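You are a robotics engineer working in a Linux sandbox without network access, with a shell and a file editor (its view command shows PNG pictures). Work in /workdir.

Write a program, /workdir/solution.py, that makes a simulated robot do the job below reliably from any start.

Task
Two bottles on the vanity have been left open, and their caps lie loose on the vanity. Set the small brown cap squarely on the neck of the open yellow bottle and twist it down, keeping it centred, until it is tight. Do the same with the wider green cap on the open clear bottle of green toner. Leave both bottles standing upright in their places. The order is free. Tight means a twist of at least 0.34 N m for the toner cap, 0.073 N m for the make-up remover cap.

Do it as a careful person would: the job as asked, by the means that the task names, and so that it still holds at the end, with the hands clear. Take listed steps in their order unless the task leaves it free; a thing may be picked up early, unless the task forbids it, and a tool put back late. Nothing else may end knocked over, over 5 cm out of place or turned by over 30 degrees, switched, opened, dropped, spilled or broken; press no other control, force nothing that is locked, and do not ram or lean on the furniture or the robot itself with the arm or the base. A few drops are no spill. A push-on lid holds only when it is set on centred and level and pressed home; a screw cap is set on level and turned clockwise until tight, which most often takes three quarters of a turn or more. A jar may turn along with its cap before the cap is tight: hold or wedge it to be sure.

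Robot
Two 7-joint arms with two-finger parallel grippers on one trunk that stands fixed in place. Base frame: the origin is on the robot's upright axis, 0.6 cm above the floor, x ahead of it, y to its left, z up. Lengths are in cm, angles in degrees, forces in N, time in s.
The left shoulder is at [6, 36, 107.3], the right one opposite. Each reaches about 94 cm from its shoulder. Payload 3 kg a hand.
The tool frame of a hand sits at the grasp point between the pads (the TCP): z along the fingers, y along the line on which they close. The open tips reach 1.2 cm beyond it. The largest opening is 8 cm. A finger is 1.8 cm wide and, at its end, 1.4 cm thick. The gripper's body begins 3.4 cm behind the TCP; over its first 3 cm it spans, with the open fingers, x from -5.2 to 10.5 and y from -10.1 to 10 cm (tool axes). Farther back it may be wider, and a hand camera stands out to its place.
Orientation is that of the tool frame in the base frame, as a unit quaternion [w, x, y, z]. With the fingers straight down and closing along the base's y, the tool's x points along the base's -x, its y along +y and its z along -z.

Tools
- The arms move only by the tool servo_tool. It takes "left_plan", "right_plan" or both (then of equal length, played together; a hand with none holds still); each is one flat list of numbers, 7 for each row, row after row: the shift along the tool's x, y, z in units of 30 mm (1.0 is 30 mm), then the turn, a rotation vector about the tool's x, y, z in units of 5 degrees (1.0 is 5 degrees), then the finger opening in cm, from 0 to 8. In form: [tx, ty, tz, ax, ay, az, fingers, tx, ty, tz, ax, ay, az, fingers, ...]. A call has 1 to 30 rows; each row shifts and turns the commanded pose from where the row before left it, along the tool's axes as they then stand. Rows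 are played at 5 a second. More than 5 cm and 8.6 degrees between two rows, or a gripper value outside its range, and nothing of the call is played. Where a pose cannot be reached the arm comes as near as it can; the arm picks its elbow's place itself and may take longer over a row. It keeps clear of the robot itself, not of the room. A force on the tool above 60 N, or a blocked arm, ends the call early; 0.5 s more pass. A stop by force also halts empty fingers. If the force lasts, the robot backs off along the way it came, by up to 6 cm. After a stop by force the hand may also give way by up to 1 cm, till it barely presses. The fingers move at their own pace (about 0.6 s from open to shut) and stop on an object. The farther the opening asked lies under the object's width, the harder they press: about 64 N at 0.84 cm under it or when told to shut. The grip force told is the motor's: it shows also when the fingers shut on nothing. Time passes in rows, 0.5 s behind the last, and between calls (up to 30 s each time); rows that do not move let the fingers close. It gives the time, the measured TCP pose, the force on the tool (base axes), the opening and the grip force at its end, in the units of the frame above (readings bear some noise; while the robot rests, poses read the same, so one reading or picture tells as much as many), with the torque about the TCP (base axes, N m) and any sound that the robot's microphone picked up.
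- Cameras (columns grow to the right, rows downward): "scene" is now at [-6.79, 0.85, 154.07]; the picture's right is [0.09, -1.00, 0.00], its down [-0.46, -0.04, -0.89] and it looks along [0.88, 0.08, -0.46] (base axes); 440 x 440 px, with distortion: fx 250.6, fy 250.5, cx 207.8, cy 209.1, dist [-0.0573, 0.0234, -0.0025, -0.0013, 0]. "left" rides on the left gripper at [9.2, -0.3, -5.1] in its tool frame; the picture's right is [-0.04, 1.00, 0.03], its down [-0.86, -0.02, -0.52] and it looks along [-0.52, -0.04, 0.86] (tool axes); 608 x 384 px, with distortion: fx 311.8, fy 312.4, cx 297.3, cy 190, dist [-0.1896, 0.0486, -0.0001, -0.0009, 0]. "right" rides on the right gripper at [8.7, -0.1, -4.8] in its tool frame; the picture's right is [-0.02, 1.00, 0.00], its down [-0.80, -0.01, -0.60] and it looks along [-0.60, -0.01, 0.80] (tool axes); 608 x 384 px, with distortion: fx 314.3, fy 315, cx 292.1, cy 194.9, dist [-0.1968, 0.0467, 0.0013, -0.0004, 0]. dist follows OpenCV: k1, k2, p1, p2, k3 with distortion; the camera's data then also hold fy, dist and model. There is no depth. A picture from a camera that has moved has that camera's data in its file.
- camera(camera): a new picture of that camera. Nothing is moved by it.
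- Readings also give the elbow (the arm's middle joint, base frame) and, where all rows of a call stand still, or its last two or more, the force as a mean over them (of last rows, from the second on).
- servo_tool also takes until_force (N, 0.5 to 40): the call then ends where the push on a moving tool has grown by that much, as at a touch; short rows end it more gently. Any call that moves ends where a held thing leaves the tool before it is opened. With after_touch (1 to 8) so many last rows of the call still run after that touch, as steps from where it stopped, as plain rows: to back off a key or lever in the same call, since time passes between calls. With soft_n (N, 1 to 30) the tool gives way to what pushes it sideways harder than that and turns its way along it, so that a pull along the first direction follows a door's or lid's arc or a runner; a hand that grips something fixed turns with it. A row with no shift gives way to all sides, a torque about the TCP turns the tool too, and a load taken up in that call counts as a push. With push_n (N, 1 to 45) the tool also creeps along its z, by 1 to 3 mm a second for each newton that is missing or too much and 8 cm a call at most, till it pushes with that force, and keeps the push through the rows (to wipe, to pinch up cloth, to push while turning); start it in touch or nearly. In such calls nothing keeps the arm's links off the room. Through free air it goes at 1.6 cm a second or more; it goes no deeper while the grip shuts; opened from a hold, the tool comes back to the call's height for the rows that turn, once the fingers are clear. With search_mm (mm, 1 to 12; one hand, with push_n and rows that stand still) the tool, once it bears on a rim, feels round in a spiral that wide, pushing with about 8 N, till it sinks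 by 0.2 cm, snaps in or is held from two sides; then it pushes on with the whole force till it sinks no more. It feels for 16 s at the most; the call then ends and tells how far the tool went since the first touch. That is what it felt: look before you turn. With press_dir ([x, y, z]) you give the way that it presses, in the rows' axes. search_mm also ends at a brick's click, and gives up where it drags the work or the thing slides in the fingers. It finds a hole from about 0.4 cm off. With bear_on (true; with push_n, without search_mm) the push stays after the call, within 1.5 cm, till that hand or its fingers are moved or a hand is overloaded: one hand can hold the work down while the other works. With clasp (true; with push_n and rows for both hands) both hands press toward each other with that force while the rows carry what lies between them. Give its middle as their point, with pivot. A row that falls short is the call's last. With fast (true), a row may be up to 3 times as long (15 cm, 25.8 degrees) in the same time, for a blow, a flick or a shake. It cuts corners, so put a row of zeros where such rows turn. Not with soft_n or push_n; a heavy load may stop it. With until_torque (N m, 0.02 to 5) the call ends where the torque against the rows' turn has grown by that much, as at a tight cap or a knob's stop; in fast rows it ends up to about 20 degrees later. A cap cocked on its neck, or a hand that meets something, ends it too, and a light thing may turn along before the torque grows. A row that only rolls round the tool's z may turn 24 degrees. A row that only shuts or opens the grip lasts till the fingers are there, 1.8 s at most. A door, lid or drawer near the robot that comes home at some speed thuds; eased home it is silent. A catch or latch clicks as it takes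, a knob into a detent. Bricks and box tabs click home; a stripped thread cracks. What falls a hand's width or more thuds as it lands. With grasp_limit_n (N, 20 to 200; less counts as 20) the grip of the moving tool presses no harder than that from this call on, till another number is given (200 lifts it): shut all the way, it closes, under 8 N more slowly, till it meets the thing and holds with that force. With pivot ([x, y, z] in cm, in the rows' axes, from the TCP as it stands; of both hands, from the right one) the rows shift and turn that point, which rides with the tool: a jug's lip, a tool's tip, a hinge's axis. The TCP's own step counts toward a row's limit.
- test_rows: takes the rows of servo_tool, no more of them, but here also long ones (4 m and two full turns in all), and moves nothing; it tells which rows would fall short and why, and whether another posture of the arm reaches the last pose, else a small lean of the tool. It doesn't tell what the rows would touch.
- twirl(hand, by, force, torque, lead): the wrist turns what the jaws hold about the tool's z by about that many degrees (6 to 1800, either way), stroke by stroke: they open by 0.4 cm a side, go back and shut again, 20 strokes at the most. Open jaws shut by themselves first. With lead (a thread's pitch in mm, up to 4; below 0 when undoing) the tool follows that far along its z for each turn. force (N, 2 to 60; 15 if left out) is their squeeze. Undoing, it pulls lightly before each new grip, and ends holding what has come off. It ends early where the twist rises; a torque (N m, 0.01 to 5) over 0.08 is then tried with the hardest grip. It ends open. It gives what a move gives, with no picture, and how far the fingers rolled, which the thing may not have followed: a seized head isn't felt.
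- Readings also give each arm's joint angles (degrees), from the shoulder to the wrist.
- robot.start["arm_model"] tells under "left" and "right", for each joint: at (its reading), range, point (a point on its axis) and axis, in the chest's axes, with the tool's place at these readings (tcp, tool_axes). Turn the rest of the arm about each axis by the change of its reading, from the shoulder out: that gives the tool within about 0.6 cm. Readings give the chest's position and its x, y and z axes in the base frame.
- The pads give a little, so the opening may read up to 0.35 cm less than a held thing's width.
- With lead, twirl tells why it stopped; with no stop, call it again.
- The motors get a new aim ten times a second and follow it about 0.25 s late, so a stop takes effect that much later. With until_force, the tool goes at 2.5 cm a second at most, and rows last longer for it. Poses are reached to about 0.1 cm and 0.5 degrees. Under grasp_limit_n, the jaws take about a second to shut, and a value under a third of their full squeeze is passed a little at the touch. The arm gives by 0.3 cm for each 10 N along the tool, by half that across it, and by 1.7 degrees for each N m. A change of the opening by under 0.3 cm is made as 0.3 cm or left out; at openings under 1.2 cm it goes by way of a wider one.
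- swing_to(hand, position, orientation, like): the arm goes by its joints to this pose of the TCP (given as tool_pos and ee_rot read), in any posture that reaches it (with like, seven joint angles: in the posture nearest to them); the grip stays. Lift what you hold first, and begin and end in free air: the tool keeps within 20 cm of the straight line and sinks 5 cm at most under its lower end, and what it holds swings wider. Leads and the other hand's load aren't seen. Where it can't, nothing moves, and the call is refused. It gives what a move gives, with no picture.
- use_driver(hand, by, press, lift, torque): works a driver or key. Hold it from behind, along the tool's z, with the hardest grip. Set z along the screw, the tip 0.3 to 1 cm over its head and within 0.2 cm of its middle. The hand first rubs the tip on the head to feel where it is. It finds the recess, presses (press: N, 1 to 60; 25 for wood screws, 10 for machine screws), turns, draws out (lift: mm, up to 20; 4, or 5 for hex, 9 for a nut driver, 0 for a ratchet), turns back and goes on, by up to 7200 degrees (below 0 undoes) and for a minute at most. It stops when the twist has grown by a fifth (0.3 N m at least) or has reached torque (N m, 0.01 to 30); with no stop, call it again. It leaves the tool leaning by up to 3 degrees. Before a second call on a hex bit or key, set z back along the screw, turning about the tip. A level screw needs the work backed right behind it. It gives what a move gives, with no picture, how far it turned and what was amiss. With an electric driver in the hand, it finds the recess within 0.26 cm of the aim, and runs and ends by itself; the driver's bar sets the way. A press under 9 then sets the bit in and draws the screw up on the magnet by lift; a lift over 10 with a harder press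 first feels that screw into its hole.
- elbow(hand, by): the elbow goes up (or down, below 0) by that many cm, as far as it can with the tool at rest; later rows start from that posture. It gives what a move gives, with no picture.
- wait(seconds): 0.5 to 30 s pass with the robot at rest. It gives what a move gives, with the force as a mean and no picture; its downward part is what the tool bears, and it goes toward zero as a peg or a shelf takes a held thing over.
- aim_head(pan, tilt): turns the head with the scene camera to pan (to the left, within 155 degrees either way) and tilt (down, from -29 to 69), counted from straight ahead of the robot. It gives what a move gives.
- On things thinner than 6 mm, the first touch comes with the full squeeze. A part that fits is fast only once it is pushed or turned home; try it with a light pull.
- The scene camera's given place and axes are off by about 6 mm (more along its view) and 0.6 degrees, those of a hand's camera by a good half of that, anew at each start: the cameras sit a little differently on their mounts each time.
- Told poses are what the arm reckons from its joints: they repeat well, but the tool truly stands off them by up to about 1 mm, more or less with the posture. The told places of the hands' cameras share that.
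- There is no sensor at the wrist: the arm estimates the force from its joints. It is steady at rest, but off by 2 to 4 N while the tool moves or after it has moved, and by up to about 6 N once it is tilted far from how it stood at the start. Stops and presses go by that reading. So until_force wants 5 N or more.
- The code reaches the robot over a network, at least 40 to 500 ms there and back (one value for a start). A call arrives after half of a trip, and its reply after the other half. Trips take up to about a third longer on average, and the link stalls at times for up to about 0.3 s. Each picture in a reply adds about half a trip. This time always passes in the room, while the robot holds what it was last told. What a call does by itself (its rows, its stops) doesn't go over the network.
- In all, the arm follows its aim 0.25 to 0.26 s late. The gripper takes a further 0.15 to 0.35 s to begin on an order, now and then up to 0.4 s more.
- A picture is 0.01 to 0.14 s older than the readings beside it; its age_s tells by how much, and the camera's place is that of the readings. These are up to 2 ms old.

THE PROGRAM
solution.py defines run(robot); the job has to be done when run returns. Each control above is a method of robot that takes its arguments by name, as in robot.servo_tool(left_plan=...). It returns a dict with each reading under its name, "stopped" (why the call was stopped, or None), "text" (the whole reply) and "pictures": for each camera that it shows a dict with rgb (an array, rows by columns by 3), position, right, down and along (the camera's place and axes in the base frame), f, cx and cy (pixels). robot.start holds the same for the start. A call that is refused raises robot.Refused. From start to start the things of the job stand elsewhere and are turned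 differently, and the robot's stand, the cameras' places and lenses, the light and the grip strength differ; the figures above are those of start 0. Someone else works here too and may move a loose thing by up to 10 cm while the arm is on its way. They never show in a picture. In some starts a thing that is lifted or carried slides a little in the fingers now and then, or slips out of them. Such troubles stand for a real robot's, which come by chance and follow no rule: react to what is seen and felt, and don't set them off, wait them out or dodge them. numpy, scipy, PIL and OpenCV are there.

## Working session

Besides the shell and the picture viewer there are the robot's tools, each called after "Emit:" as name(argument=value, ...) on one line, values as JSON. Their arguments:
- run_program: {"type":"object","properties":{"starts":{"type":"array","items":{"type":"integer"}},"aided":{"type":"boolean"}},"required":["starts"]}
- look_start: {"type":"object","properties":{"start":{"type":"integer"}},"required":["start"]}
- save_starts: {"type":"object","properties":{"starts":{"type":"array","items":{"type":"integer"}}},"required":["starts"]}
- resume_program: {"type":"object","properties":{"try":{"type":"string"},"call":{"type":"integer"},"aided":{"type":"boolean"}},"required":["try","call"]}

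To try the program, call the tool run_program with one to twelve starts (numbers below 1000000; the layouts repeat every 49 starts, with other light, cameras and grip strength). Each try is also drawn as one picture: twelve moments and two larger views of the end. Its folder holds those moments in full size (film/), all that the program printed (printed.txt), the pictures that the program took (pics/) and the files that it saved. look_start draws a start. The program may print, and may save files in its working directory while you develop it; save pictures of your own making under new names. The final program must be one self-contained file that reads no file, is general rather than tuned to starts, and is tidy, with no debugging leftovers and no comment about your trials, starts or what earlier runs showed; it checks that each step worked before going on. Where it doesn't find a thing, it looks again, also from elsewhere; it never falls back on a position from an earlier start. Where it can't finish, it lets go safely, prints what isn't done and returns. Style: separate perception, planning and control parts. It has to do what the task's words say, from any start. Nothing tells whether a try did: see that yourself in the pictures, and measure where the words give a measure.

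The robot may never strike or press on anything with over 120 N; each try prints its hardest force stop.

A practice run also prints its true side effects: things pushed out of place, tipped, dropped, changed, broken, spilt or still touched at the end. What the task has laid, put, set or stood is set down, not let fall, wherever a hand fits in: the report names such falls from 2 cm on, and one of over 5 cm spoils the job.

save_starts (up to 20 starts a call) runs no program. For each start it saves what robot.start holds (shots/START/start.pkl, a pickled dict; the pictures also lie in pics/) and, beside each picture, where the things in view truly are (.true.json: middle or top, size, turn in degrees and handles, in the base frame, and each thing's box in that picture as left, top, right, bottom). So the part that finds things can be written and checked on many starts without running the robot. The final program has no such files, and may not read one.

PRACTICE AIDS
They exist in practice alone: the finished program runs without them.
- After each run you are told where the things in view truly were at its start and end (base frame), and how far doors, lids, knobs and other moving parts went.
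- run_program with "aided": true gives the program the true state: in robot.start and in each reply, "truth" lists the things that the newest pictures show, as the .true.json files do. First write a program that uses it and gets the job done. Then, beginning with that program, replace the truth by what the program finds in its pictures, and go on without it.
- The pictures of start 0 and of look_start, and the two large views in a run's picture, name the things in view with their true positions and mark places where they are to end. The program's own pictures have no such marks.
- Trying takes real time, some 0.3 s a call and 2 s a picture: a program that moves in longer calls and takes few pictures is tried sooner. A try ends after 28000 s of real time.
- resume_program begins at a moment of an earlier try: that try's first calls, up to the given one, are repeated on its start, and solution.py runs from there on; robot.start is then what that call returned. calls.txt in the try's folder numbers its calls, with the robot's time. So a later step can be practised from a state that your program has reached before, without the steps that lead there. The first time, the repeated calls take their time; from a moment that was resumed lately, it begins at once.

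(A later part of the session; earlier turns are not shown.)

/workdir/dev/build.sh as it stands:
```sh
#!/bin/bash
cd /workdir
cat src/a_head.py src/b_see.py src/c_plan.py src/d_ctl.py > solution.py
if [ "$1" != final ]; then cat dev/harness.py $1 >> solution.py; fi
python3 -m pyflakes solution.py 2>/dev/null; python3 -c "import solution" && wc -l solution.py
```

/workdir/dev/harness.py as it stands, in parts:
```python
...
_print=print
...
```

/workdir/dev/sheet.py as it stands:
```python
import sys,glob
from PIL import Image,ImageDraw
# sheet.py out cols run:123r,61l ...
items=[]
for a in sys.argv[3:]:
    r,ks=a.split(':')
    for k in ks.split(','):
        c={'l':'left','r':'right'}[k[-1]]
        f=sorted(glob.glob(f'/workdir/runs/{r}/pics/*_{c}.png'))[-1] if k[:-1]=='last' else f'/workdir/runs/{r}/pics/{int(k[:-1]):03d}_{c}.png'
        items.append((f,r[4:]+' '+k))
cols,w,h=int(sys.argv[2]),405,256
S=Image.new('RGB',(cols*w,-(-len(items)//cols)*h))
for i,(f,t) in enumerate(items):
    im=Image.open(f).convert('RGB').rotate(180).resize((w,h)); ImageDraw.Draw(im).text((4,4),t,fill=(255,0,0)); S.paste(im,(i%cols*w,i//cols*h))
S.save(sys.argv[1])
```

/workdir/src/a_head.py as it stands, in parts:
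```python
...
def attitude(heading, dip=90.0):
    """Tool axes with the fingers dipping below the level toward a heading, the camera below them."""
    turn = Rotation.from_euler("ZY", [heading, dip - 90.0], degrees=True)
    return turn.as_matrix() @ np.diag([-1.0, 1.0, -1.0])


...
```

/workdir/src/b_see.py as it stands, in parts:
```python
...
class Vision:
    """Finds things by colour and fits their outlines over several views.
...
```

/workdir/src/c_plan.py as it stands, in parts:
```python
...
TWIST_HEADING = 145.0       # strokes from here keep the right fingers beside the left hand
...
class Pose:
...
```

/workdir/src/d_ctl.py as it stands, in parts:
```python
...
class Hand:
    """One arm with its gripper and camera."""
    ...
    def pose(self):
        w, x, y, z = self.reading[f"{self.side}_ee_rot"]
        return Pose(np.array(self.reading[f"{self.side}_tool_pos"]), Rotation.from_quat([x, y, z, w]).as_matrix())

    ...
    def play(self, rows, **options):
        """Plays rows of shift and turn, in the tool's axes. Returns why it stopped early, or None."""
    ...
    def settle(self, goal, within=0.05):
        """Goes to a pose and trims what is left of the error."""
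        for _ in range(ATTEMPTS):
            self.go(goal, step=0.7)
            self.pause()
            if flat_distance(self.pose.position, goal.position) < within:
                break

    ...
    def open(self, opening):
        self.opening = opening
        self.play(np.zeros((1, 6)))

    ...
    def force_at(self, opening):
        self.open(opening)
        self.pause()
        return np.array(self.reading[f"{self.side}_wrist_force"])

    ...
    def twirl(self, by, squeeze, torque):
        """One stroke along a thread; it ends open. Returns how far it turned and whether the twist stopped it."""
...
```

Emit:
run_program(starts=[14702,14704,14707,14708,14712,14717,14720,14725,14726,14729,14733,14734])

```text
start 14702: the program ran to its end; ended at 613 s after 314 calls; force stops 0; side effects: none; picture: runs/055_start14702/film.png
truly, at the start (base frame, cm): make-up remover bottle middle [85.0, 5.4, 93.3], turned 167.0 degrees; toner bottle middle [73.5, 6.4, 94.1], turned 80.0 degrees; mascara middle [93.3, -15.4, 119.0], turned -91.0 degrees; lipstick cap middle [92.8, -13.3, 118.2], turned -121.0 degrees; lipstick middle [92.8, -13.3, 116.5], turned -121.0 degrees; lipstick cap middle [93.3, -11.2, 118.2], turned -121.0 degrees; lipstick cap middle [93.0, -9.0, 118.2], turned -121.0 degrees; lash serum cap middle [96.7, -13.5, 125.2], turned -121.0 degrees; lash serum bottle middle [96.7, -13.5, 118.9], turned -121.0 degrees; lip gloss middle [95.6, -14.9, 109.1], turned -1.0 degrees; make-up remover cap middle [64.0, -14.1, 86.9], turned -91.0 degrees; mascara middle [95.7, -12.7, 109.1], turned -1.0 degrees; eye cream tube middle [93.1, -5.1, 117.7], turned -103.0 degrees; false lashes box middle [93.0, -11.3, 104.5],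 turned -91.0 degrees; foundation box middle [97.1, -9.7, 120.0], turned -99.0 degrees; lip gloss middle [95.7, -10.5, 109.1], turned -1.0 degrees
truly, at the end (base frame, cm): make-up remover bottle middle [84.9, 5.4, 93.3], turned 171.0 degrees; toner bottle middle [73.4, 6.0, 94.1], turned 71.0 degrees; toner cap middle [73.4, 6.0, 101.3], turned 41.0 degrees; tail comb middle [76.2, -16.5, 85.9], turned 178.0 degrees; mascara middle [93.3, -15.4, 119.0], turned -91.0 degrees; make-up remover cap middle [84.9, 5.4, 100.7], turned 56.0 degrees
truly, parts that move: tweezers arm turns from 0 (shut) to 5 (open) degrees: -0 at the start, -0 to -0 on the way, -0 at the end; tweezers arm turns from 0 (shut) to 5 (open) degrees: -0 at the start, -0 to -0 on the way, -0 at the end; blush compact lid turns from 0 (shut) to 125 (open) degrees: -0 at the start, -0 to -0 on the way, -0 at the end; organiser small upper drawer slides from 0 (shut) to 105 (open) mm: 0.1 at the start, 0.1 to 0.1 on the way, 0.1 at the end; blush compact lid turns from 0 (shut) to 125 (open) degrees: -0 at the start, -0 to -0 on the way, -0 at the end; blush compact lid turns from 0 (shut) to 125 (open) degrees: -0 at the start, -0 to -0 on the way, -0 at the end; organiser wide upper drawer slides from 0 (shut) to 105 (open) mm: 0.2 at the start, 0.2 to 0.2 on the way, 0.2 at the end; powder compact lid turns from 0 (shut) to 125 (open) degrees: -0 at the start, -0 to -0 on the way, -0 at the end
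The green cap stopped against 0.55 N m after 276 degrees.
The brown cap stopped against 0.25 N m after 272 degrees.
Both caps are tight and both bottles are back.

start 14704: the program ran to its end; ended at 604 s after 309 calls; force stops 0; side effects: none; picture: runs/055_start14704/film.png
truly, at the start (base frame, cm): make-up remover bottle middle [82.1, 8.2, 93.9], turned 172.0 degrees; toner bottle middle [74.3, 10.9, 94.7], turned 123.0 degrees; make-up remover cap middle [69.1, -9.0, 87.5], turned -88.0 degrees; emery board middle [96.2, 8.4, 115.9], turned 94.0 degrees; mascara middle [98.8, -8.8, 119.4], turned -88.0 degrees; lipstick cap middle [98.2, -6.7, 118.6], turned -118.0 degrees; lipstick middle [98.2, -6.7, 116.9], turned -118.0 degrees; toner cap middle [62.5, 1.8, 87.5], turned -90.0 degrees; lipstick cap middle [98.6, -4.6, 118.6], turned -118.0 degrees; lipstick middle [98.6, -4.6, 116.9], turned -118.0 degrees; lipstick cap middle [98.2, -2.4, 118.6], turned -118.0 degrees; eye pencil middle [75.3, -3.9, 86.7], turned -6.0 degrees; lipstick middle [98.2, -2.4, 116.9], turned -118.0 degrees; lip gloss middle [98.6, 4.3, 118.7], turned -88.0 degrees; lip gloss middle [101.3, 8.8, 118.7], turned -88.0 degrees; tweezers arm middle [72.8, 0.4, 86.7], turned to -0.0 degrees (shut 0.0, open 5.0)
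truly, at the end (base frame, cm): make-up remover bottle middle [82.3, 8.0, 93.9], turned 171.0 degrees; toner bottle middle [74.4, 11.0, 94.7], turned 119.0 degrees; toner cap middle [74.4, 11.0, 101.9], turned 72.0 degrees; make-up remover cap middle [82.3, 8.0, 101.3], turned 48.0 degrees; tail comb middle [81.2, -11.1, 86.5], turned -179.0 degrees
truly, parts that move: tweezers arm turns from 0 (shut) to 5 (open) degrees: -0 at the start, -0 to -0 on the way, -0 at the end; tweezers arm turns from 0 (shut) to 5 (open) degrees: -0 at the start, -0 to -0 on the way, -0 at the end; tweezers arm turns from 0 (shut) to 5 (open) degrees: -0 at the start, -0 to -0 on the way, -0 at the end; blush compact lid turns from 0 (shut) to 125 (open) degrees: -0 at the start, -0 to -0 on the way, -0 at the end; blush compact lid turns from 0 (shut) to 125 (open) degrees: -0 at the start, -0 to -0 on the way, -0 at the end; organiser wide upper drawer slides from 0 (shut) to 105 (open) mm: 0 at the start, 0 to 0 on the way, 0 at the end; powder compact lid turns from 0 (shut) to 125 (open) degrees: -0 at the start, -0 to -0 on the way, -0 at the end; eyeshadow quad lid turns from 0 (shut) to 125 (open) degrees: -0 at the start, -0 to -0 on the way, -0 at the end
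The green cap stopped against 0.55 N m after 272 degrees.
The brown cap stopped against 0.25 N m after 262 degrees.
Both caps are tight and both bottles are back.

start 14707: the program ran to its end; ended at 618 s after 320 calls; force stops 0; side effects: none; picture: runs/055_start14707/film.png
truly, at the start (base frame, cm): make-up remover bottle middle [79.7, 7.3, 94.5], turned -5.0 degrees; toner bottle middle [71.8, 11.2, 95.3], turned -53.0 degrees; mascara middle [90.4, -11.7, 119.7], turned -92.0 degrees; lipstick cap middle [89.9, -9.6, 118.9], turned -122.0 degrees; lipstick middle [89.9, -9.5, 117.2], turned -122.0 degrees; lipstick cap middle [90.5, -7.5, 118.9], turned -122.0 degrees; lipstick middle [90.5, -7.5, 117.2], turned -122.0 degrees; make-up remover cap middle [60.6, -9.9, 88.1], turned -92.0 degrees; lipstick cap middle [90.2, -5.4, 118.9], turned -122.0 degrees; lipstick middle [90.2, -5.4, 117.2], turned -122.0 degrees; lash serum bottle middle [93.9, -9.9, 119.7], turned -122.0 degrees; lash serum cap middle [93.9, -9.9, 126.0], turned -122.0 degrees; lip gloss middle [92.7, -10.9, 110.0], turned -2.0 degrees; emery board middle [88.9, 5.1, 116.2], turned 89.0 degrees; mascara middle [92.8, -8.8, 109.9], turned -2.0 degrees; false lashes box middle [90.2, -7.4, 105.5], turned -92.0 degrees
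truly, at the end (base frame, cm): make-up remover bottle middle [79.4, 7.5, 94.5], turned -11.0 degrees; toner bottle middle [71.7, 11.2, 95.3], turned -51.0 degrees; toner cap middle [71.7, 11.2, 102.6], turned 59.0 degrees; make-up remover cap middle [79.4, 7.5, 102.0], turned 120.0 degrees; tail comb middle [72.4, -13.0, 87.1], turned 177.0 degrees; eye pencil middle [67.0, -5.2, 87.4], turned -10.0 degrees; emery board middle [88.9, 5.1, 116.2], turned 89.0 degrees; tweezers middle [65.7, 3.2, 87.4], turned -158.0 degrees; tweezers arm middle [65.8, 2.7, 87.4], turned to -0.0 degrees (shut 0.0, open 5.0)
truly, parts that move: tweezers arm turns from 0 (shut) to 5 (open) degrees: -0 at the start, -0 to -0 on the way, -0 at the end; tweezers arm turns from 0 (shut) to 5 (open) degrees: -0 at the start, -0 to -0 on the way, -0 at the end; blush compact lid turns from 0 (shut) to 125 (open) degrees: -0 at the start, -0 to -0 on the way, -0 at the end; blush compact lid turns from 0 (shut) to 125 (open) degrees: -0 at the start, -0 to -0 on the way, -0 at the end; organiser wide upper drawer slides from 0 (shut) to 104 (open) mm: 0.7 at the start, 0.7 to 0.7 on the way, 0.7 at the end; eyeshadow quad lid turns from 0 (shut) to 125 (open) degrees: -0 at the start, -0 to -0 on the way, -0 at the end; blush compact lid turns from 0 (shut) to 125 (open) degrees: -0 at the start, -0 to -0 on the way, -0 at the end; powder compact lid turns from 0 (shut) to 125 (open) degrees: -0 at the start, -0 to -0 on the way, -0 at the end
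The green cap stopped against 0.55 N m after 261 degrees.
The brown cap clings to a finger.
The brown cap clings to a finger.
The brown cap clings to a finger.
The brown cap stopped against 0.25 N m after 276 degrees.
Both caps are tight and both bottles are back.

start 14708: the program ran to its end; ended at 616 s after 289 calls; force stops 0; side effects: none; picture: runs/055_start14708/film.png
truly, at the start (base frame, cm): make-up remover bottle middle [78.6, 14.3, 93.1], turned -88.0 degrees; toner bottle middle [68.1, 15.1, 93.9], turned -164.0 degrees; make-up remover cap middle [60.4, -6.5, 86.7], turned -88.0 degrees; lipstick cap middle [88.9, -4.1, 118.6], turned -118.0 degrees; mascara middle [89.6, -6.2, 119.4], turned -88.0 degrees; toner cap middle [54.5, 2.4, 86.7], turned -85.0 degrees; lipstick cap middle [89.3, -1.9, 118.6], turned -118.0 degrees; lipstick cap middle [89.0, 0.3, 118.6], turned -118.0 degrees; eye pencil middle [67.1, -1.1, 85.9], turned -6.0 degrees; tweezers arm middle [64.7, 3.0, 85.9], turned to -0.0 degrees (shut 0.0, open 5.0); tweezers middle [64.5, 3.4, 85.9], turned -152.0 degrees; eye cream tube middle [88.8, 4.3, 118.0], turned -100.0 degrees; false lashes box middle [89.1, -1.9, 104.8], turned -88.0 degrees; emery board middle [86.9, 11.0, 115.9], turned 93.0 degrees; lash serum bottle middle [93.0, -4.0, 119.3], turned -118.0 degrees; powder brush middle [73.7, -3.6, 87.0], turned 8.0 degrees
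truly, at the end (base frame, cm): make-up remover bottle middle [78.5, 14.3, 93.1], turned -87.0 degrees; toner bottle middle [68.0, 15.3, 93.9], turned -169.0 degrees; toner cap middle [68.0, 15.3, 101.1], turned 46.0 degrees; make-up remover cap middle [78.5, 14.3, 100.5], turned 39.0 degrees; emery board middle [86.9, 11.0, 115.9], turned 93.0 degrees; mascara middle [91.3, 12.3, 109.4], turned 2.0 degrees; lip gloss middle [92.0, 11.5, 118.7], turned -88.0 degrees; tweezers middle [65.3, 6.7, 85.9], turned -154.0 degrees; blush compact lid middle [88.8, 9.4, 105.9], turned to -0.0 degrees (shut 0.0, open 125.0); tweezers arm middle [65.5, 6.3, 85.9], turned to -0.0 degrees (shut 0.0, open 5.0); lip gloss middle [89.4, 7.0, 118.7], turned -88.0 degrees; blush compact middle [88.8, 9.4, 105.1], turned -92.0 degrees; blush compact lid middle [88.8, 9.4, 104.3], turned to -0.0 degrees (shut 0.0, open 125.0); blush compact middle [88.8, 9.4, 103.6], turned -88.0 degrees; mascara middle [91.4, 10.0, 109.4], turned 2.0 degrees; eye pencil middle [94.3, 12.9, 121.0], turned -88.0 degrees
truly, parts that move: tweezers arm turns from 0 (shut) to 5 (open) degrees: -0 at the start, -0 to -0 on the way, -0 at the end; tweezers arm turns from 0 (shut) to 5 (open) degrees: -0 at the start, -0 to -0 on the way, -0 at the end; tweezers arm turns from 0 (shut) to 5 (open) degrees: -0 at the start, -0 to -0 on the way, -0 at the end; organiser small upper drawer slides from 0 (shut) to 108 (open) mm: 0 at the start, 0 to 0 on the way, 0 at the end; blush compact lid turns from 0 (shut) to 125 (open) degrees: -0 at the start, -0 to -0 on the way, -0 at the end; blush compact lid turns from 0 (shut) to 125 (open) degrees: -0 at the start, -0 to -0 on the way, -0 at the end; blush compact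 lid turns from 0 (shut) to 125 (open) degrees: -0 at the start, -0 to -0 on the way, -0 at the end; organiser wide upper drawer slides from 0 (shut) to 108 (open) mm: 0 at the start, 0 to 0 on the way, 0 at the end
The green cap stopped against 0.55 N m after 272 degrees.
The brown cap stopped against 0.25 N m after 272 degrees.
Both caps are tight and both bottles are back.

start 14712: the program ran to its end; ended at 556 s after 287 calls; force stops 0; side effects: none; picture: runs/055_start14712/film.png
truly, at the start (base frame, cm): make-up remover bottle middle [79.7, 16.7, 94.1], turned 18.0 degrees; toner bottle middle [61.2, 13.1, 94.9], turned -95.0 degrees; toner cap middle [54.8, 3.5, 87.8], turned -84.0 degrees; make-up remover cap middle [61.8, -6.4, 87.7], turned -83.0 degrees; tweezers arm middle [65.2, 3.3, 87.0], turned to -0.0 degrees (shut 0.0, open 5.0); tweezers middle [64.9, 3.7, 87.0], turned -147.0 degrees; eye pencil middle [67.9, -0.6, 87.0], turned -1.0 degrees; emery board middle [87.0, 13.0, 116.7], turned 98.0 degrees; lipstick cap middle [89.9, 2.7, 119.4], turned -113.0 degrees; tweezers arm middle [65.7, 6.7, 87.0], turned to -0.0 degrees (shut 0.0, open 5.0); tweezers middle [65.5, 7.1, 87.0], turned -149.0 degrees
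truly, at the end (base frame, cm): make-up remover bottle middle [79.7, 16.6, 94.1], turned 19.0 degrees; toner bottle middle [61.1, 13.0, 94.9], turned -96.0 degrees; toner cap middle [61.1, 13.0, 102.2], turned 40.0 degrees; make-up remover cap middle [79.7, 16.6, 101.6], turned 53.0 degrees; emery board middle [87.0, 13.0, 116.7], turned 98.0 degrees; mascara middle [91.1, 14.6, 110.2], turned 7.0 degrees; lip gloss middle [92.0, 13.9, 119.5], turned -83.0 degrees; blush compact lid middle [89.0, 11.7, 106.9], turned to -0.0 degrees (shut 0.0, open 125.0); tweezers middle [65.5, 7.1, 87.0], turned -149.0 degrees; blush compact middle [89.0, 11.7, 106.1], turned -87.0 degrees; blush compact lid middle [89.0, 11.6, 105.3], turned to -0.0 degrees (shut 0.0, open 125.0); tweezers arm middle [65.7, 6.7, 87.0], turned to -0.0 degrees (shut 0.0, open 5.0); lip gloss middle [89.8, 9.2, 119.5], turned -83.0 degrees; blush compact middle [89.0, 11.6, 104.5], turned -83.0 degrees; mascara middle [91.4, 12.3, 110.2], turned 7.0 degrees; eye pencil middle [94.1, 15.4, 122.1], turned -83.0 degrees
truly, parts that move: tweezers arm turns from 0 (shut) to 5 (open) degrees: -0 at the start, -0 to -0 on the way, -0 at the end; tweezers arm turns from 0 (shut) to 5 (open) degrees: -0 at the start, -0 to -0 on the way, -0 at the end; blush compact lid turns from 0 (shut) to 125 (open) degrees: -0 at the start, -0 to -0 on the way, -0 at the end; blush compact lid turns from 0 (shut) to 125 (open) degrees: -0 at the start, -0 to -0 on the way, -0 at the end; blush compact lid turns from 0 (shut) to 125 (open) degrees: -0 at the start, -0 to -0 on the way, -0 at the end; organiser small upper drawer slides from 0 (shut) to 107 (open) mm: 0.3 at the start, 0.3 to 0.3 on the way, 0.3 at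 the end; tweezers arm turns from 0 (shut) to 5 (open) degrees: -0 at the start, -0 to -0 on the way, -0 at the end; organiser wide upper drawer slides from 0 (shut) to 107 (open) mm: 0.2 at the start, 0.2 to 0.2 on the way, 0.2 at the end
The green cap stopped against 0.55 N m after 271 degrees.
The brown cap stopped against 0.25 N m after 262 degrees.
Both caps are tight and both bottles are back.

start 14717: the program ran to its end; ended at 642 s after 318 calls; force stops 0; side effects: none; picture: runs/055_start14717/film.png
truly, at the start (base frame, cm): make-up remover bottle middle [80.8, 20.0, 93.1], turned -129.0 degrees; toner bottle middle [69.7, 17.9, 93.9], turned -140.0 degrees; toner cap middle [58.4, 5.9, 86.8], turned -85.0 degrees; make-up remover cap middle [65.8, -2.5, 86.7], turned -83.0 degrees; eye pencil middle [71.9, 3.3, 86.0], turned -1.0 degrees; tweezers arm middle [69.1, 7.2, 86.0], turned to -0.0 degrees (shut 0.0, open 5.0); tweezers middle [68.9, 7.6, 86.0], turned -147.0 degrees; tweezers arm middle [69.7, 10.6, 86.0], turned to -0.0 degrees (shut 0.0, open 5.0); tweezers middle [69.5, 11.0, 86.0], turned -149.0 degrees; lipstick cap middle [94.6, 2.6, 117.7], turned -113.0 degrees; mascara middle [95.4, 0.8, 118.5], turned -83.0 degrees; lipstick cap middle [94.8, 4.7, 117.7], turned -113.0 degrees; lipstick cap middle [94.3, 6.8, 117.7], turned -113.0 degrees; powder brush middle [78.8, 1.3, 87.0], turned 13.0 degrees; tail comb middle [78.2, -3.1, 85.7], turned -174.0 degrees; eye cream tube middle [93.9, 10.6, 117.1], turned -96.0 degrees
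truly, at the end (base frame, cm): make-up remover bottle middle [80.8, 19.8, 93.1], turned -128.0 degrees; toner bottle middle [69.5, 18.0, 93.9], turned -140.0 degrees; toner cap middle [69.5, 18.0, 101.2], turned 60.0 degrees; make-up remover cap middle [80.8, 19.8, 100.6], turned 53.0 degrees; emery board middle [91.4, 16.8, 114.9], turned 98.0 degrees; tweezers middle [69.5, 11.0, 86.0], turned -149.0 degrees; tweezers arm middle [69.7, 10.6, 86.0], turned to -0.0 degrees (shut 0.0, open 5.0); tweezers middle [68.9, 7.6, 86.0], turned -147.0 degrees; tweezers arm middle [69.1, 7.2, 86.0], turned to -0.0 degrees (shut 0.0, open 5.0); lip gloss middle [94.1, 13.1, 117.8], turned -83.0 degrees; mascara middle [95.3, 18.1, 108.7], turned 6.0 degrees; blush compact lid middle [93.2, 15.4, 105.2], turned to -0.0 degrees (shut 0.0, open 125.0); lip gloss middle [96.3, 17.7, 117.8], turned -83.0 degrees; blush compact middle [93.2, 15.4, 104.4], turned -87.0 degrees; tail comb middle [78.2, -3.1, 85.7], turned -174.0 degrees; blush compact lid middle [93.2, 15.4, 103.7], turned to -0.0 degrees (shut 0.0, open 125.0)
truly, parts that move: tweezers arm turns from 0 (shut) to 5 (open) degrees: -0 at the start, -0 to -0 on the way, -0 at the end; tweezers arm turns from 0 (shut) to 5 (open) degrees: -0 at the start, -0 to -0 on the way, -0 at the end; tweezers arm turns from 0 (shut) to 5 (open) degrees: -0 at the start, -0 to -0 on the way, -0 at the end; blush compact lid turns from 0 (shut) to 125 (open) degrees: -0 at the start, -0 to -0 on the way, -0 at the end; organiser small upper drawer slides from 0 (shut) to 104 (open) mm: 0.2 at the start, 0.2 to 0.2 on the way, 0.2 at the end; blush compact lid turns from 0 (shut) to 125 (open) degrees: -0 at the start, -0 to -0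 on the way, -0 at the end; blush compact lid turns from 0 (shut) to 125 (open) degrees: -0 at the start, -0 to -0 on the way, -0 at the end; organiser wide upper drawer slides from 0 (shut) to 104 (open) mm: 0.6 at the start, 0.6 to 0.6 on the way, 0.6 at the end
The green cap stopped against 0.55 N m after 271 degrees.
The brown cap stopped against 0.25 N m after 331 degrees.
Both caps are tight and both bottles are back.

start 14720: the program ran to its end; ended at 610 s after 332 calls; force stops 0; side effects: none; picture: runs/055_start14720/film.png
truly, at the start (base frame, cm): make-up remover bottle middle [77.9, 7.0, 93.9], turned -64.0 degrees; toner bottle middle [66.3, 11.0, 94.7], turned -88.0 degrees; mascara middle [87.9, -14.2, 120.4], turned -95.0 degrees; lipstick cap middle [87.5, -12.0, 119.6], turned -125.0 degrees; make-up remover cap middle [58.4, -10.7, 87.5], turned -95.0 degrees; lipstick middle [88.2, -9.9, 117.9], turned -125.0 degrees; lipstick cap middle [88.2, -9.9, 119.6], turned -125.0 degrees; lipstick cap middle [88.1, -7.7, 119.6], turned -125.0 degrees; false lashes box middle [87.9, -10.0, 105.7], turned -95.0 degrees; tail comb middle [70.2, -14.1, 86.5], turned 174.0 degrees; lash serum bottle middle [91.6, -12.5, 120.3], turned -125.0 degrees; eye pencil middle [65.2, -6.3, 86.7], turned -13.0 degrees; powder brush middle [71.7, -9.8, 87.8], turned 1.0 degrees; organiser small upper drawer middle [91.3, -10.7, 110.4], slid to 0.01 (shut 0.0, open 10.9); lip gloss middle [90.7, -9.4, 110.4], turned -5.0 degrees; lash serum cap middle [91.6, -12.5, 126.6], turned -125.0 degrees
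truly, at the end (base frame, cm): make-up remover bottle middle [77.9, 7.0, 93.9], turned -62.0 degrees; toner bottle middle [66.4, 11.0, 94.7], turned -89.0 degrees; toner cap middle [66.4, 11.0, 101.9], turned 55.0 degrees; make-up remover cap middle [77.9, 7.0, 101.3], turned 64.0 degrees; emery board middle [87.4, 3.1, 116.9], turned 87.0 degrees
truly, parts that move: organiser small upper drawer slides from 0 (shut) to 109 (open) mm: 0.1 at the start, 0.1 to 0.1 on the way, 0.1 at the end; tweezers arm turns from 0 (shut) to 5 (open) degrees: -0 at the start, -0 to -0 on the way, -0 at the end; tweezers arm turns from 0 (shut) to 5 (open) degrees: -0 at the start, -0 to -0 on the way, -0 at the end; blush compact lid turns from 0 (shut) to 125 (open) degrees: -0 at the start, -0 to -0 on the way, -0 at the end; tweezers arm turns from 0 (shut) to 5 (open) degrees: -0 at the start, -0 to -0 on the way, -0 at the end; blush compact lid turns from 0 (shut) to 125 (open) degrees: -0 at the start, -0 to -0 on the way, -0 at the end; blush compact lid turns from 0 (shut) to 125 (open) degrees: -0 at the start, -0 to -0 on the way, -0 at the end; organiser wide upper drawer slides from 0 (shut) to 109 (open) mm: 0.1 at the start, 0.1 to 0.1 on the way, 0.1 at the end
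The green cap stopped against 0.55 N m after 272 degrees.
The brown cap stopped against 0.25 N m after 272 degrees.
Both caps are tight and both bottles are back.

start 14725: the program ran to its end; ended at 607 s after 341 calls; force stops 0; side effects: none; picture: runs/055_start14725/film.png
truly, at the start (base frame, cm): make-up remover bottle middle [84.8, 2.0, 94.6], turned 39.0 degrees; toner bottle middle [71.7, 7.2, 95.4], turned 150.0 degrees; toner cap middle [60.4, -2.1, 88.3], turned -97.0 degrees; make-up remover cap middle [65.2, -13.7, 88.2], turned -94.0 degrees; emery board middle [94.6, 0.7, 116.0], turned 87.0 degrees
truly, at the end (base frame, cm): make-up remover bottle middle [84.8, 1.9, 94.6], turned 42.0 degrees; toner bottle middle [72.0, 6.6, 95.4], turned 159.0 degrees; toner cap middle [72.0, 6.6, 102.7], turned 116.0 degrees
truly, parts that move: tweezers arm turns from 0 (shut) to 5 (open) degrees: -0 at the start, -0 to -0 on the way, -0 at the end; tweezers arm turns from 0 (shut) to 5 (open) degrees: -0 at the start, -0 to -0 on the way, -0 at the end; blush compact lid turns from 0 (shut) to 125 (open) degrees: -0 at the start, -0 to -0 on the way, -0 at the end; tweezers arm turns from 0 (shut) to 5 (open) degrees: -0 at the start, -0 to -0 on the way, -0 at the end; organiser small upper drawer slides from 0 (shut) to 102 (open) mm: 1.4 at the start, 1.4 to 1.4 on the way, 1.4 at the end; blush compact lid turns from 0 (shut) to 125 (open) degrees: -0 at the start, -0 to -0 on the way, -0 at the end; blush compact lid turns from 0 (shut) to 125 (open) degrees: -0 at the start, -0 to -0 on the way, -0 at the end; organiser wide upper drawer slides from 0 (shut) to 102 (open) mm: 1.4 at the start, 1.4 to 1.4 on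 the way, 1.4 at the end
The green cap stopped against 0.55 N m after 271 degrees.
The brown cap stopped against 0.25 N m after 261 degrees.
Both caps are tight and both bottles are back.

start 14726: the program ran to its end; ended at 599 s after 318 calls; force stops 0; side effects: none; picture: runs/055_start14726/film.png
truly, at the start (base frame, cm): make-up remover bottle middle [83.3, 19.5, 93.0], turned -159.0 degrees; toner bottle middle [75.9, 17.3, 93.8], turned 146.0 degrees; make-up remover cap middle [69.7, -3.4, 86.6], turned -84.0 degrees; toner cap middle [63.0, 6.9, 86.6], turned -81.0 degrees; mascara middle [99.3, -0.9, 119.5], turned -84.0 degrees; lipstick cap middle [98.4, 1.1, 118.7], turned -114.0 degrees; eye pencil middle [75.5, 2.2, 85.8], turned -2.0 degrees; lipstick cap middle [98.7, 3.3, 118.7], turned -114.0 degrees; tail comb middle [81.9, -4.6, 85.6], turned -175.0 degrees; tweezers middle [73.0, 10.2, 85.8], turned -150.0 degrees; lipstick cap middle [98.2, 5.4, 118.7], turned -114.0 degrees; tweezers arm middle [72.7, 6.3, 85.8], turned to -0.0 degrees (shut 0.0, open 5.0); tweezers arm middle [73.2, 9.8, 85.8], turned to -0.0 degrees (shut 0.0, open 5.0); tweezers middle [72.4, 6.7, 85.8], turned -148.0 degrees; powder brush middle [82.5, 0.0, 86.8], turned 12.0 degrees; false lashes box middle [98.4, 3.1, 104.9], turned -84.0 degrees
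truly, at the end (base frame, cm): make-up remover bottle middle [83.2, 19.6, 93.0], turned -154.0 degrees; toner bottle middle [75.9, 17.5, 93.8], turned 146.0 degrees; toner cap middle [75.9, 17.5, 101.0], turned 3.0 degrees; make-up remover cap middle [83.2, 19.6, 100.4], turned 57.0 degrees; tail comb middle [81.8, -4.5, 85.6], turned -175.0 degrees; tweezers middle [73.0, 10.3, 85.8], turned -150.0 degrees; tweezers arm middle [73.2, 9.9, 85.8], turned to -0.0 degrees (shut 0.0, open 5.0); emery board middle [95.3, 15.9, 116.0], turned 97.0 degrees; mascara middle [99.2, -0.9, 119.5], turned -84.0 degrees; eye pencil middle [75.4, 2.3, 85.8], turned -2.0 degrees
truly, parts that move: tweezers arm turns from 0 (shut) to 5 (open) degrees: -0 at the start, -0 to -0 on the way, -0 at the end; tweezers arm turns from 0 (shut) to 5 (open) degrees: -0 at the start, -0 to -0 on the way, -0 at the end; tweezers arm turns from 0 (shut) to 5 (open) degrees: -0 at the start, -0 to -0 on the way, -0 at the end; blush compact lid turns from 0 (shut) to 125 (open) degrees: -0 at the start, -0 to -0 on the way, -0 at the end; organiser small upper drawer slides from 0 (shut) to 109 (open) mm: 0.1 at the start, 0.1 to 0.1 on the way, 0.1 at the end; organiser wide upper drawer slides from 0 (shut) to 109 (open) mm: 0.1 at the start, 0.1 to 0.1 on the way, 0.1 at the end; eyeshadow quad lid turns from 0 (shut) to 125 (open) degrees: -0 at the start, -0 to -0 on the way, -0 at the end; powder compact lid turns from 0 (shut) to 125 (open) degrees: -0 at the start, -0 to -0 on the way, -0 at the end
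The green cap stopped against 0.55 N m after 272 degrees.
The brown cap stopped against 0.25 N m after 262 degrees.
Both caps are tight and both bottles are back.

start 14729: the program ran to its end; ended at 673 s after 316 calls; force stops 0; side effects: none; picture: runs/055_start14729/film.png
truly, at the start (base frame, cm): make-up remover bottle middle [75.6, 4.9, 94.8], turned -63.0 degrees; toner bottle middle [64.9, 6.7, 95.6], turned -90.0 degrees; lipstick cap middle [89.9, -12.1, 119.5], turned -120.0 degrees; lipstick middle [89.9, -12.1, 117.8], turned -120.0 degrees; mascara middle [90.5, -14.1, 120.3], turned -90.0 degrees; make-up remover cap middle [60.7, -13.3, 88.4], turned -90.0 degrees; lipstick cap middle [90.4, -10.0, 119.5], turned -120.0 degrees; lipstick cap middle [90.2, -7.8, 119.5], turned -120.0 degrees; lipstick middle [90.4, -10.0, 117.8], turned -120.0 degrees; lipstick middle [90.2, -7.8, 117.8], turned -120.0 degrees; eye cream tube middle [90.2, -3.8, 119.0], turned -102.0 degrees; toner cap middle [54.9, -2.5, 88.4], turned -95.0 degrees; eye pencil middle [67.1, -8.3, 87.6], turned -8.0 degrees; lip gloss middle [90.9, -1.3, 119.6], turned -90.0 degrees; tweezers arm middle [64.8, -4.0, 87.6], turned to -0.0 degrees (shut 0.0, open 5.0); tweezers middle [64.6, -3.6, 87.6], turned -154.0 degrees
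truly, at the end (base frame, cm): make-up remover bottle middle [75.6, 4.8, 94.8], turned -63.0 degrees; toner bottle middle [64.8, 6.8, 95.6], turned -91.0 degrees; toner cap middle [64.8, 6.8, 102.8], turned 70.0 degrees; make-up remover cap middle [75.6, 4.8, 102.2], turned 15.0 degrees
truly, parts that move: tweezers arm turns from 0 (shut) to 5 (open) degrees: -0 at the start, -0 to -0 on the way, -0 at the end; tweezers arm turns from 0 (shut) to 5 (open) degrees: -0 at the start, -0 to -0 on the way, -0 at the end; tweezers arm turns from 0 (shut) to 5 (open) degrees: -0 at the start, -0 to -0 on the way, -0 at the end; blush compact lid turns from 0 (shut) to 125 (open) degrees: -0 at the start, -0 to -0 on the way, -0 at the end; right sink stopper slides from 0 (shut) to 14 (open) mm: 14 at the start, 14 to 14 on the way, 14 at the end; organiser wide upper drawer slides from 0 (shut) to 105 (open) mm: 0.2 at the start, 0.2 to 0.2 on the way, 0.2 at the end; powder compact lid turns from 0 (shut) to 125 (open) degrees: -0 at the start, -0 to -0 on the way, -0 at the end; eyeshadow quad lid turns from 0 (shut) to 125 (open) degrees: -0 at the start, -0 to -0 on the way, -0 at the end
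The green cap stopped against 0.55 N m after 261 degrees.
The brown cap stopped against 0.25 N m after 342 degrees.
Both caps are tight and both bottles are back.

start 14733: the program ran to its end; ended at 632 s after 293 calls; force stops 0; side effects: none; picture: runs/055_start14733/film.png
truly, at the start (base frame, cm): make-up remover bottle middle [76.8, 14.5, 93.0], turned -130.0 degrees; toner bottle middle [63.8, 13.9, 93.8], turned 126.0 degrees; lipstick cap middle [93.3, -1.1, 117.8], turned -113.0 degrees; mascara middle [94.1, -3.1, 118.6], turned -83.0 degrees; lipstick middle [93.3, -1.1, 116.1], turned -113.0 degrees; lipstick cap middle [93.5, 1.1, 117.8], turned -113.0 degrees; lipstick middle [93.5, 1.1, 116.1], turned -113.0 degrees; make-up remover cap middle [64.3, -5.6, 86.6], turned -83.0 degrees; lipstick cap middle [92.9, 3.4, 117.8], turned -113.0 degrees; lipstick middle [92.9, 3.4, 116.1], turned -113.0 degrees; eye cream tube middle [92.5, 7.4, 117.3], turned -95.0 degrees; toner cap middle [57.6, 2.3, 86.6], turned -80.0 degrees; lash serum bottle middle [97.4, -0.7, 118.5], turned -113.0 degrees; lash serum cap middle [97.4, -0.7, 124.8], turned -113.0 degrees; eye pencil middle [69.7, 0.1, 85.8], turned -1.0 degrees; lip gloss middle [96.4, -1.9, 108.7], turned 7.0 degrees
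truly, at the end (base frame, cm): make-up remover bottle middle [76.9, 14.5, 93.0], turned -130.0 degrees; toner bottle middle [64.0, 13.7, 93.8], turned 125.0 degrees; toner cap middle [64.0, 13.7, 101.0], turned 54.0 degrees; make-up remover cap middle [76.9, 14.5, 100.4], turned 52.0 degrees; emery board middle [90.0, 14.1, 115.2], turned 99.0 degrees; tweezers middle [67.2, 7.9, 85.8], turned -149.0 degrees; tweezers arm middle [67.4, 7.5, 85.8], turned to -0.0 degrees (shut 0.0, open 5.0); lip gloss middle [95.1, 14.9, 117.9], turned -83.0 degrees; mascara middle [94.4, 15.2, 108.7], turned 7.0 degrees; lip gloss middle [92.8, 10.1, 117.9], turned -83.0 degrees; blush compact lid middle [92.2, 12.4, 105.6], turned to -0.0 degrees (shut 0.0, open 125.0)
truly, parts that move: tweezers arm turns from 0 (shut) to 5 (open) degrees: -0 at the start, -0 to -0 on the way, -0 at the end; tweezers arm turns from 0 (shut) to 5 (open) degrees: -0 at the start, -0 to -0 on the way, -0 at the end; tweezers arm turns from 0 (shut) to 5 (open) degrees: -0 at the start, -0 to -0 on the way, -0 at the end; blush compact lid turns from 0 (shut) to 125 (open) degrees: -0 at the start, -0 to -0 on the way, -0 at the end; blush compact lid turns from 0 (shut) to 125 (open) degrees: -0 at the start, -0 to -0 on the way, -0 at the end; blush compact lid turns from 0 (shut) to 125 (open) degrees: -0 at the start, -0 to -0 on the way, -0 at the end; right sink stopper slides from 0 (shut) to 14 (open) mm: 14 at the start, 14 to 14 on the way, 14 at the end; organiser wide upper drawer slides from 0 (shut) to 105 (open) mm: 0 at the start, 0 to 0 on the way, 0 at the end
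The green cap stopped against 0.55 N m after 271 degrees.
The brown cap stopped against 0.25 N m after 271 degrees.
Both caps are tight and both bottles are back.

start 14734: the program ran to its end; ended at 581 s after 307 calls; force stops 0; side effects: none; picture: runs/055_start14734/film.png
truly, at the start (base frame, cm): make-up remover bottle middle [82.2, 11.8, 94.4], turned -14.0 degrees; toner bottle middle [68.5, 15.7, 95.2], turned 8.0 degrees; toner cap middle [59.9, 4.8, 88.0], turned -82.0 degrees; make-up remover cap middle [66.4, -5.7, 88.0], turned -88.0 degrees; lipstick cap middle [95.7, -3.2, 118.8], turned -118.0 degrees; mascara middle [96.3, -5.4, 119.6], turned -88.0 degrees; emery board middle [93.8, 11.4, 116.1], turned 95.0 degrees; lipstick middle [95.7, -3.2, 117.1], turned -118.0 degrees; lipstick cap middle [96.1, -1.1, 118.8], turned -118.0 degrees; tweezers middle [70.8, 7.5, 87.2], turned -155.0 degrees; lipstick cap middle [95.7, 1.0, 118.8], turned -117.0 degrees; tweezers arm middle [71.0, 7.1, 87.2], turned to -0.0 degrees (shut 0.0, open 5.0); lipstick middle [96.1, -1.1, 117.1], turned -118.0 degrees; lipstick middle [95.7, 1.0, 117.1], turned -117.0 degrees; tweezers middle [69.9, 4.2, 87.2], turned -152.0 degrees; eye cream tube middle [95.7, 4.8, 118.5], turned -99.0 degrees
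truly, at the end (base frame, cm): make-up remover bottle middle [82.3, 11.7, 94.4], turned -13.0 degrees; toner bottle middle [68.4, 15.8, 95.2], turned 9.0 degrees; toner cap middle [68.4, 15.8, 102.4], turned 44.0 degrees; make-up remover cap middle [82.3, 11.7, 101.8], turned 56.0 degrees; tweezers middle [70.8, 7.5, 87.2], turned -155.0 degrees; tweezers arm middle [71.0, 7.1, 87.2], turned to -0.0 degrees (shut 0.0, open 5.0); tail comb middle [78.4, -7.5, 87.0], turned -179.0 degrees; emery board middle [93.8, 11.4, 116.1], turned 95.0 degrees
truly, parts that move: tweezers arm turns from 0 (shut) to 5 (open) degrees: -0 at the start, -0 to -0 on the way, -0 at the end; tweezers arm turns from 0 (shut) to 5 (open) degrees: -0 at the start, -0 to -0 on the way, -0 at the end; tweezers arm turns from 0 (shut) to 5 (open) degrees: -0 at the start, -0 to -0 on the way, -0 at the end; organiser small upper drawer slides from 0 (shut) to 104 (open) mm: 0.2 at the start, 0.2 to 0.2 on the way, 0.2 at the end; blush compact lid turns from 0 (shut) to 125 (open) degrees: -0 at the start, -0 to -0 on the way, -0 at the end; blush compact lid turns from 0 (shut) to 125 (open) degrees: -0 at the start, -0 to -0 on the way, -0 at the end; blush compact lid turns from 0 (shut) to 125 (open) degrees: -0 at the start, -0 to -0 on the way, -0 at the end; organiser wide upper drawer slides from 0 (shut) to 104 (open) mm: 0.2 at the start, 0.2 to 0.2 on the way, 0.2 at the end
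The green cap stopped against 0.55 N m after 271 degrees.
The brown cap stopped against 0.25 N m after 272 degrees.
Both caps are tight and both bottles are back.
```

```bash
cd /workdir && python3 dev/sheet.py dev/a.png 4 $(for d in runs/055_*; do echo $(basename $d):lastl; done); awk '{printf "%s:%s ", $1, substr($4,1,2)} END{print ""}' runs/055_start14707/calls.txt | cut -c900-2200; ls runs/055_start14707/pics | grep png | tr '\n' ' '
```

```text
 145:ca 146:se 147:wa 148:ca 149:wa 150:ca 151:se 152:se 153:wa 154:se 155:se 156:se 157:se 158:se 159:se 160:se 161:se 162:se 163:wa 164:ca 165:wa 166:ca 167:wa 168:ca 169:wa 170:ca 171:se 172:wa 173:ca 174:wa 175:ca 176:se 177:se 178:wa 179:se 180:se 181:se 182:wa 183:ca 184:se 185:wa 186:ca 187:se 188:wa 189:ca 190:se 191:se 192:se 193:wa 194:ca 195:se 196:wa 197:ca 198:se 199:se 200:se 201:wa 202:se 203:se 204:se 205:se 206:wa 207:ca 208:se 209:wa 210:se 211:wa 212:se 213:se 214:wa 215:ca 216:se 217:se 218:wa 219:tw 220:se 221:wa 222:tw 223:se 224:wa 225:tw 226:se 227:wa 228:se 229:se 230:se 231:tw 232:se 233:wa 234:tw 235:se 236:wa 237:se 238:wa 239:se 240:se 241:se 242:se 243:wa 244:tw 245:se 246:wa 247:se 248:wa 249:se 250:se 251:se 252:se 253:wa 254:se 255:wa 256:tw 257:se 258:wa 259:se 260:wa 261:se 262:se 263:se 264:se 265:wa 266:se 267:wa 268:tw 269:se 270:wa 271:se 272:wa 273:wa 274:se 275:se 276:se 277:se 278:se 279:se 280:se 281:se 282:se 283:se 284:se 285:wa 286:ca 287:wa 288:ca 289:se 290:se 291:se 292:wa 293:ca 294:wa 295:ca 296:se 297:wa 298:ca 299:wa 300:ca 301:se 302:se 303:wa 304:se 305:se 306:se 307:se 308:se 309:se 310:se 311:se 312:se 313:se 314:se 315:wa 316:ca 317:wa 318:ca 319:se 320:se 
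000_left.png 000_right.png 000_scene.png 006_right.png 010_right.png 014_right.png 017_right.png 021_right.png 024_right.png 033_left.png 035_right.png 038_left.png 041_right.png 056_left.png 058_right.png 060_left.png 062_right.png 066_left.png 068_right.png 078_right.png 082_right.png 085_right.png 091_right.png 095_right.png 109_right.png 121_right.png 163_left.png 165_right.png 172_left.png 175_right.png 178_left.png 180_right.png 195_left.png 197_right.png 200_left.png 202_right.png 205_left.png 207_right.png 216_right.png 219_right.png 222_right.png 227_right.png 231_right.png 241_right.png 250_right.png 328_left.png 330_right.png 335_left.png 337_right.png 340_left.png 342_right.png 360_left.png 362_right.png 
```

View /workdir/dev/a.png

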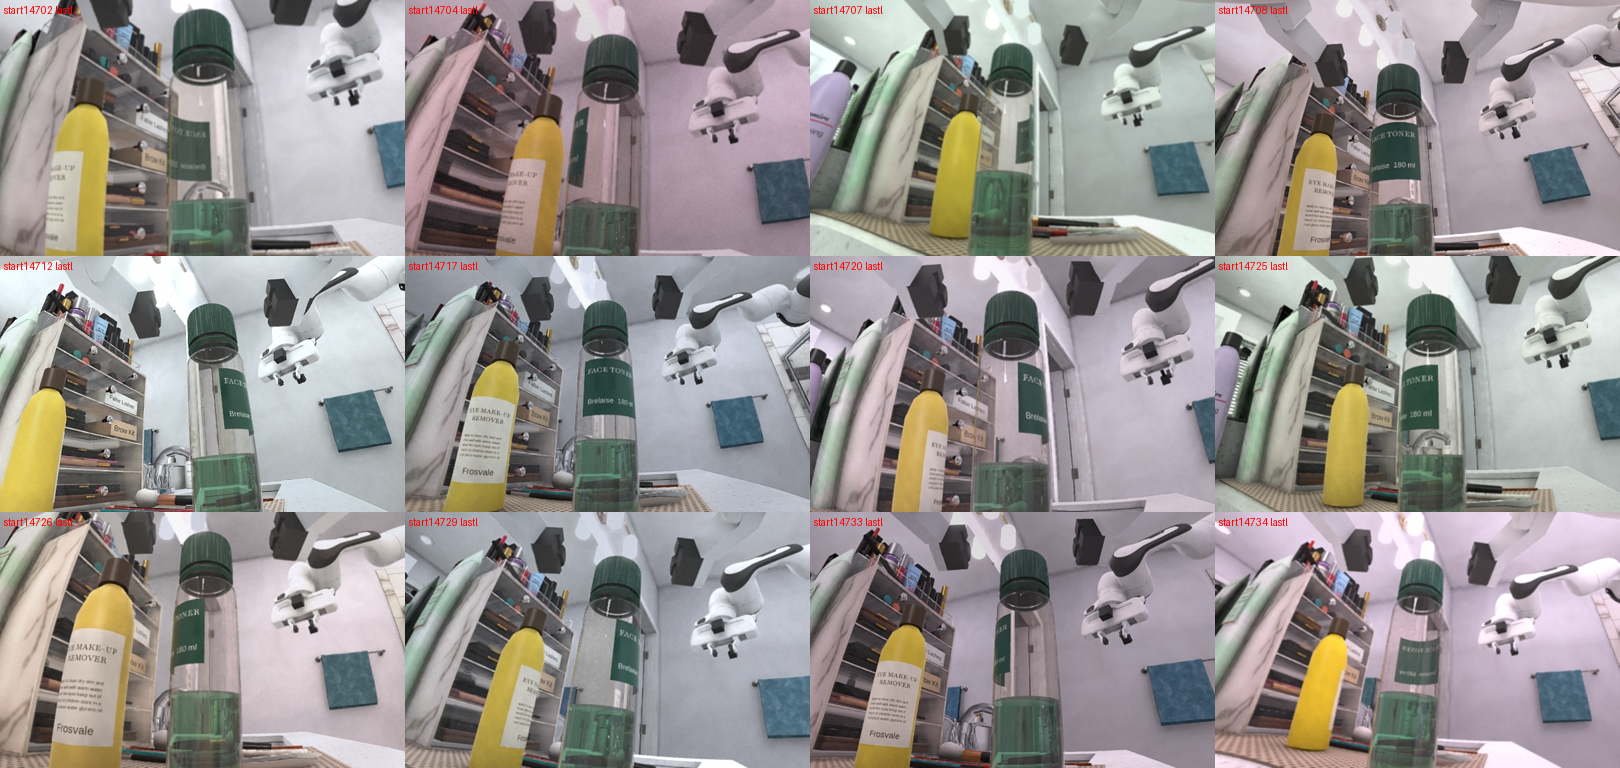

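```bash
cd /workdir && cat > dev/x_k.py <<'E'

def run(robot):
    R=Hand(robot,'right',Vision()); R.opening=R.gap
    def show(tag): _print(tag,R.pose.position,np.array(R.reading['right_wrist_force']),np.array(R.reading['right_wrist_torque']),R.gap,[ (t['yaw'],t['centre'][2]) for t in R.reading.get('truth') or [] if 'remover' in t['name']], R.reading.get('sound') or '')
    def look():
        R.reading=robot.camera(camera='right')|{k:v for k,v in R.reading.items() if k!='truth'}
    show('start')
    grip=Pose(R.pose.position,attitude(TWIST_HEADING))
    for i in range(4):
        a=R.force_at(3.1); show('narrow'); b=R.force_at(4.1); look(); show('wide')
        if np.linalg.norm(a-b)<1.5: break
        R.open(2.6)
        for k in range(3): R.play([[0,0,0,0,0,2.]]*5); show('roll')
        R.open(4.1); look(); show('open')
        R.settle(grip,within=.08); look(); show('back')
        _print(R.twirl(60,40,.25))
E
dev/build.sh dev/x_k.py
```

```text
1384 solution.py
```

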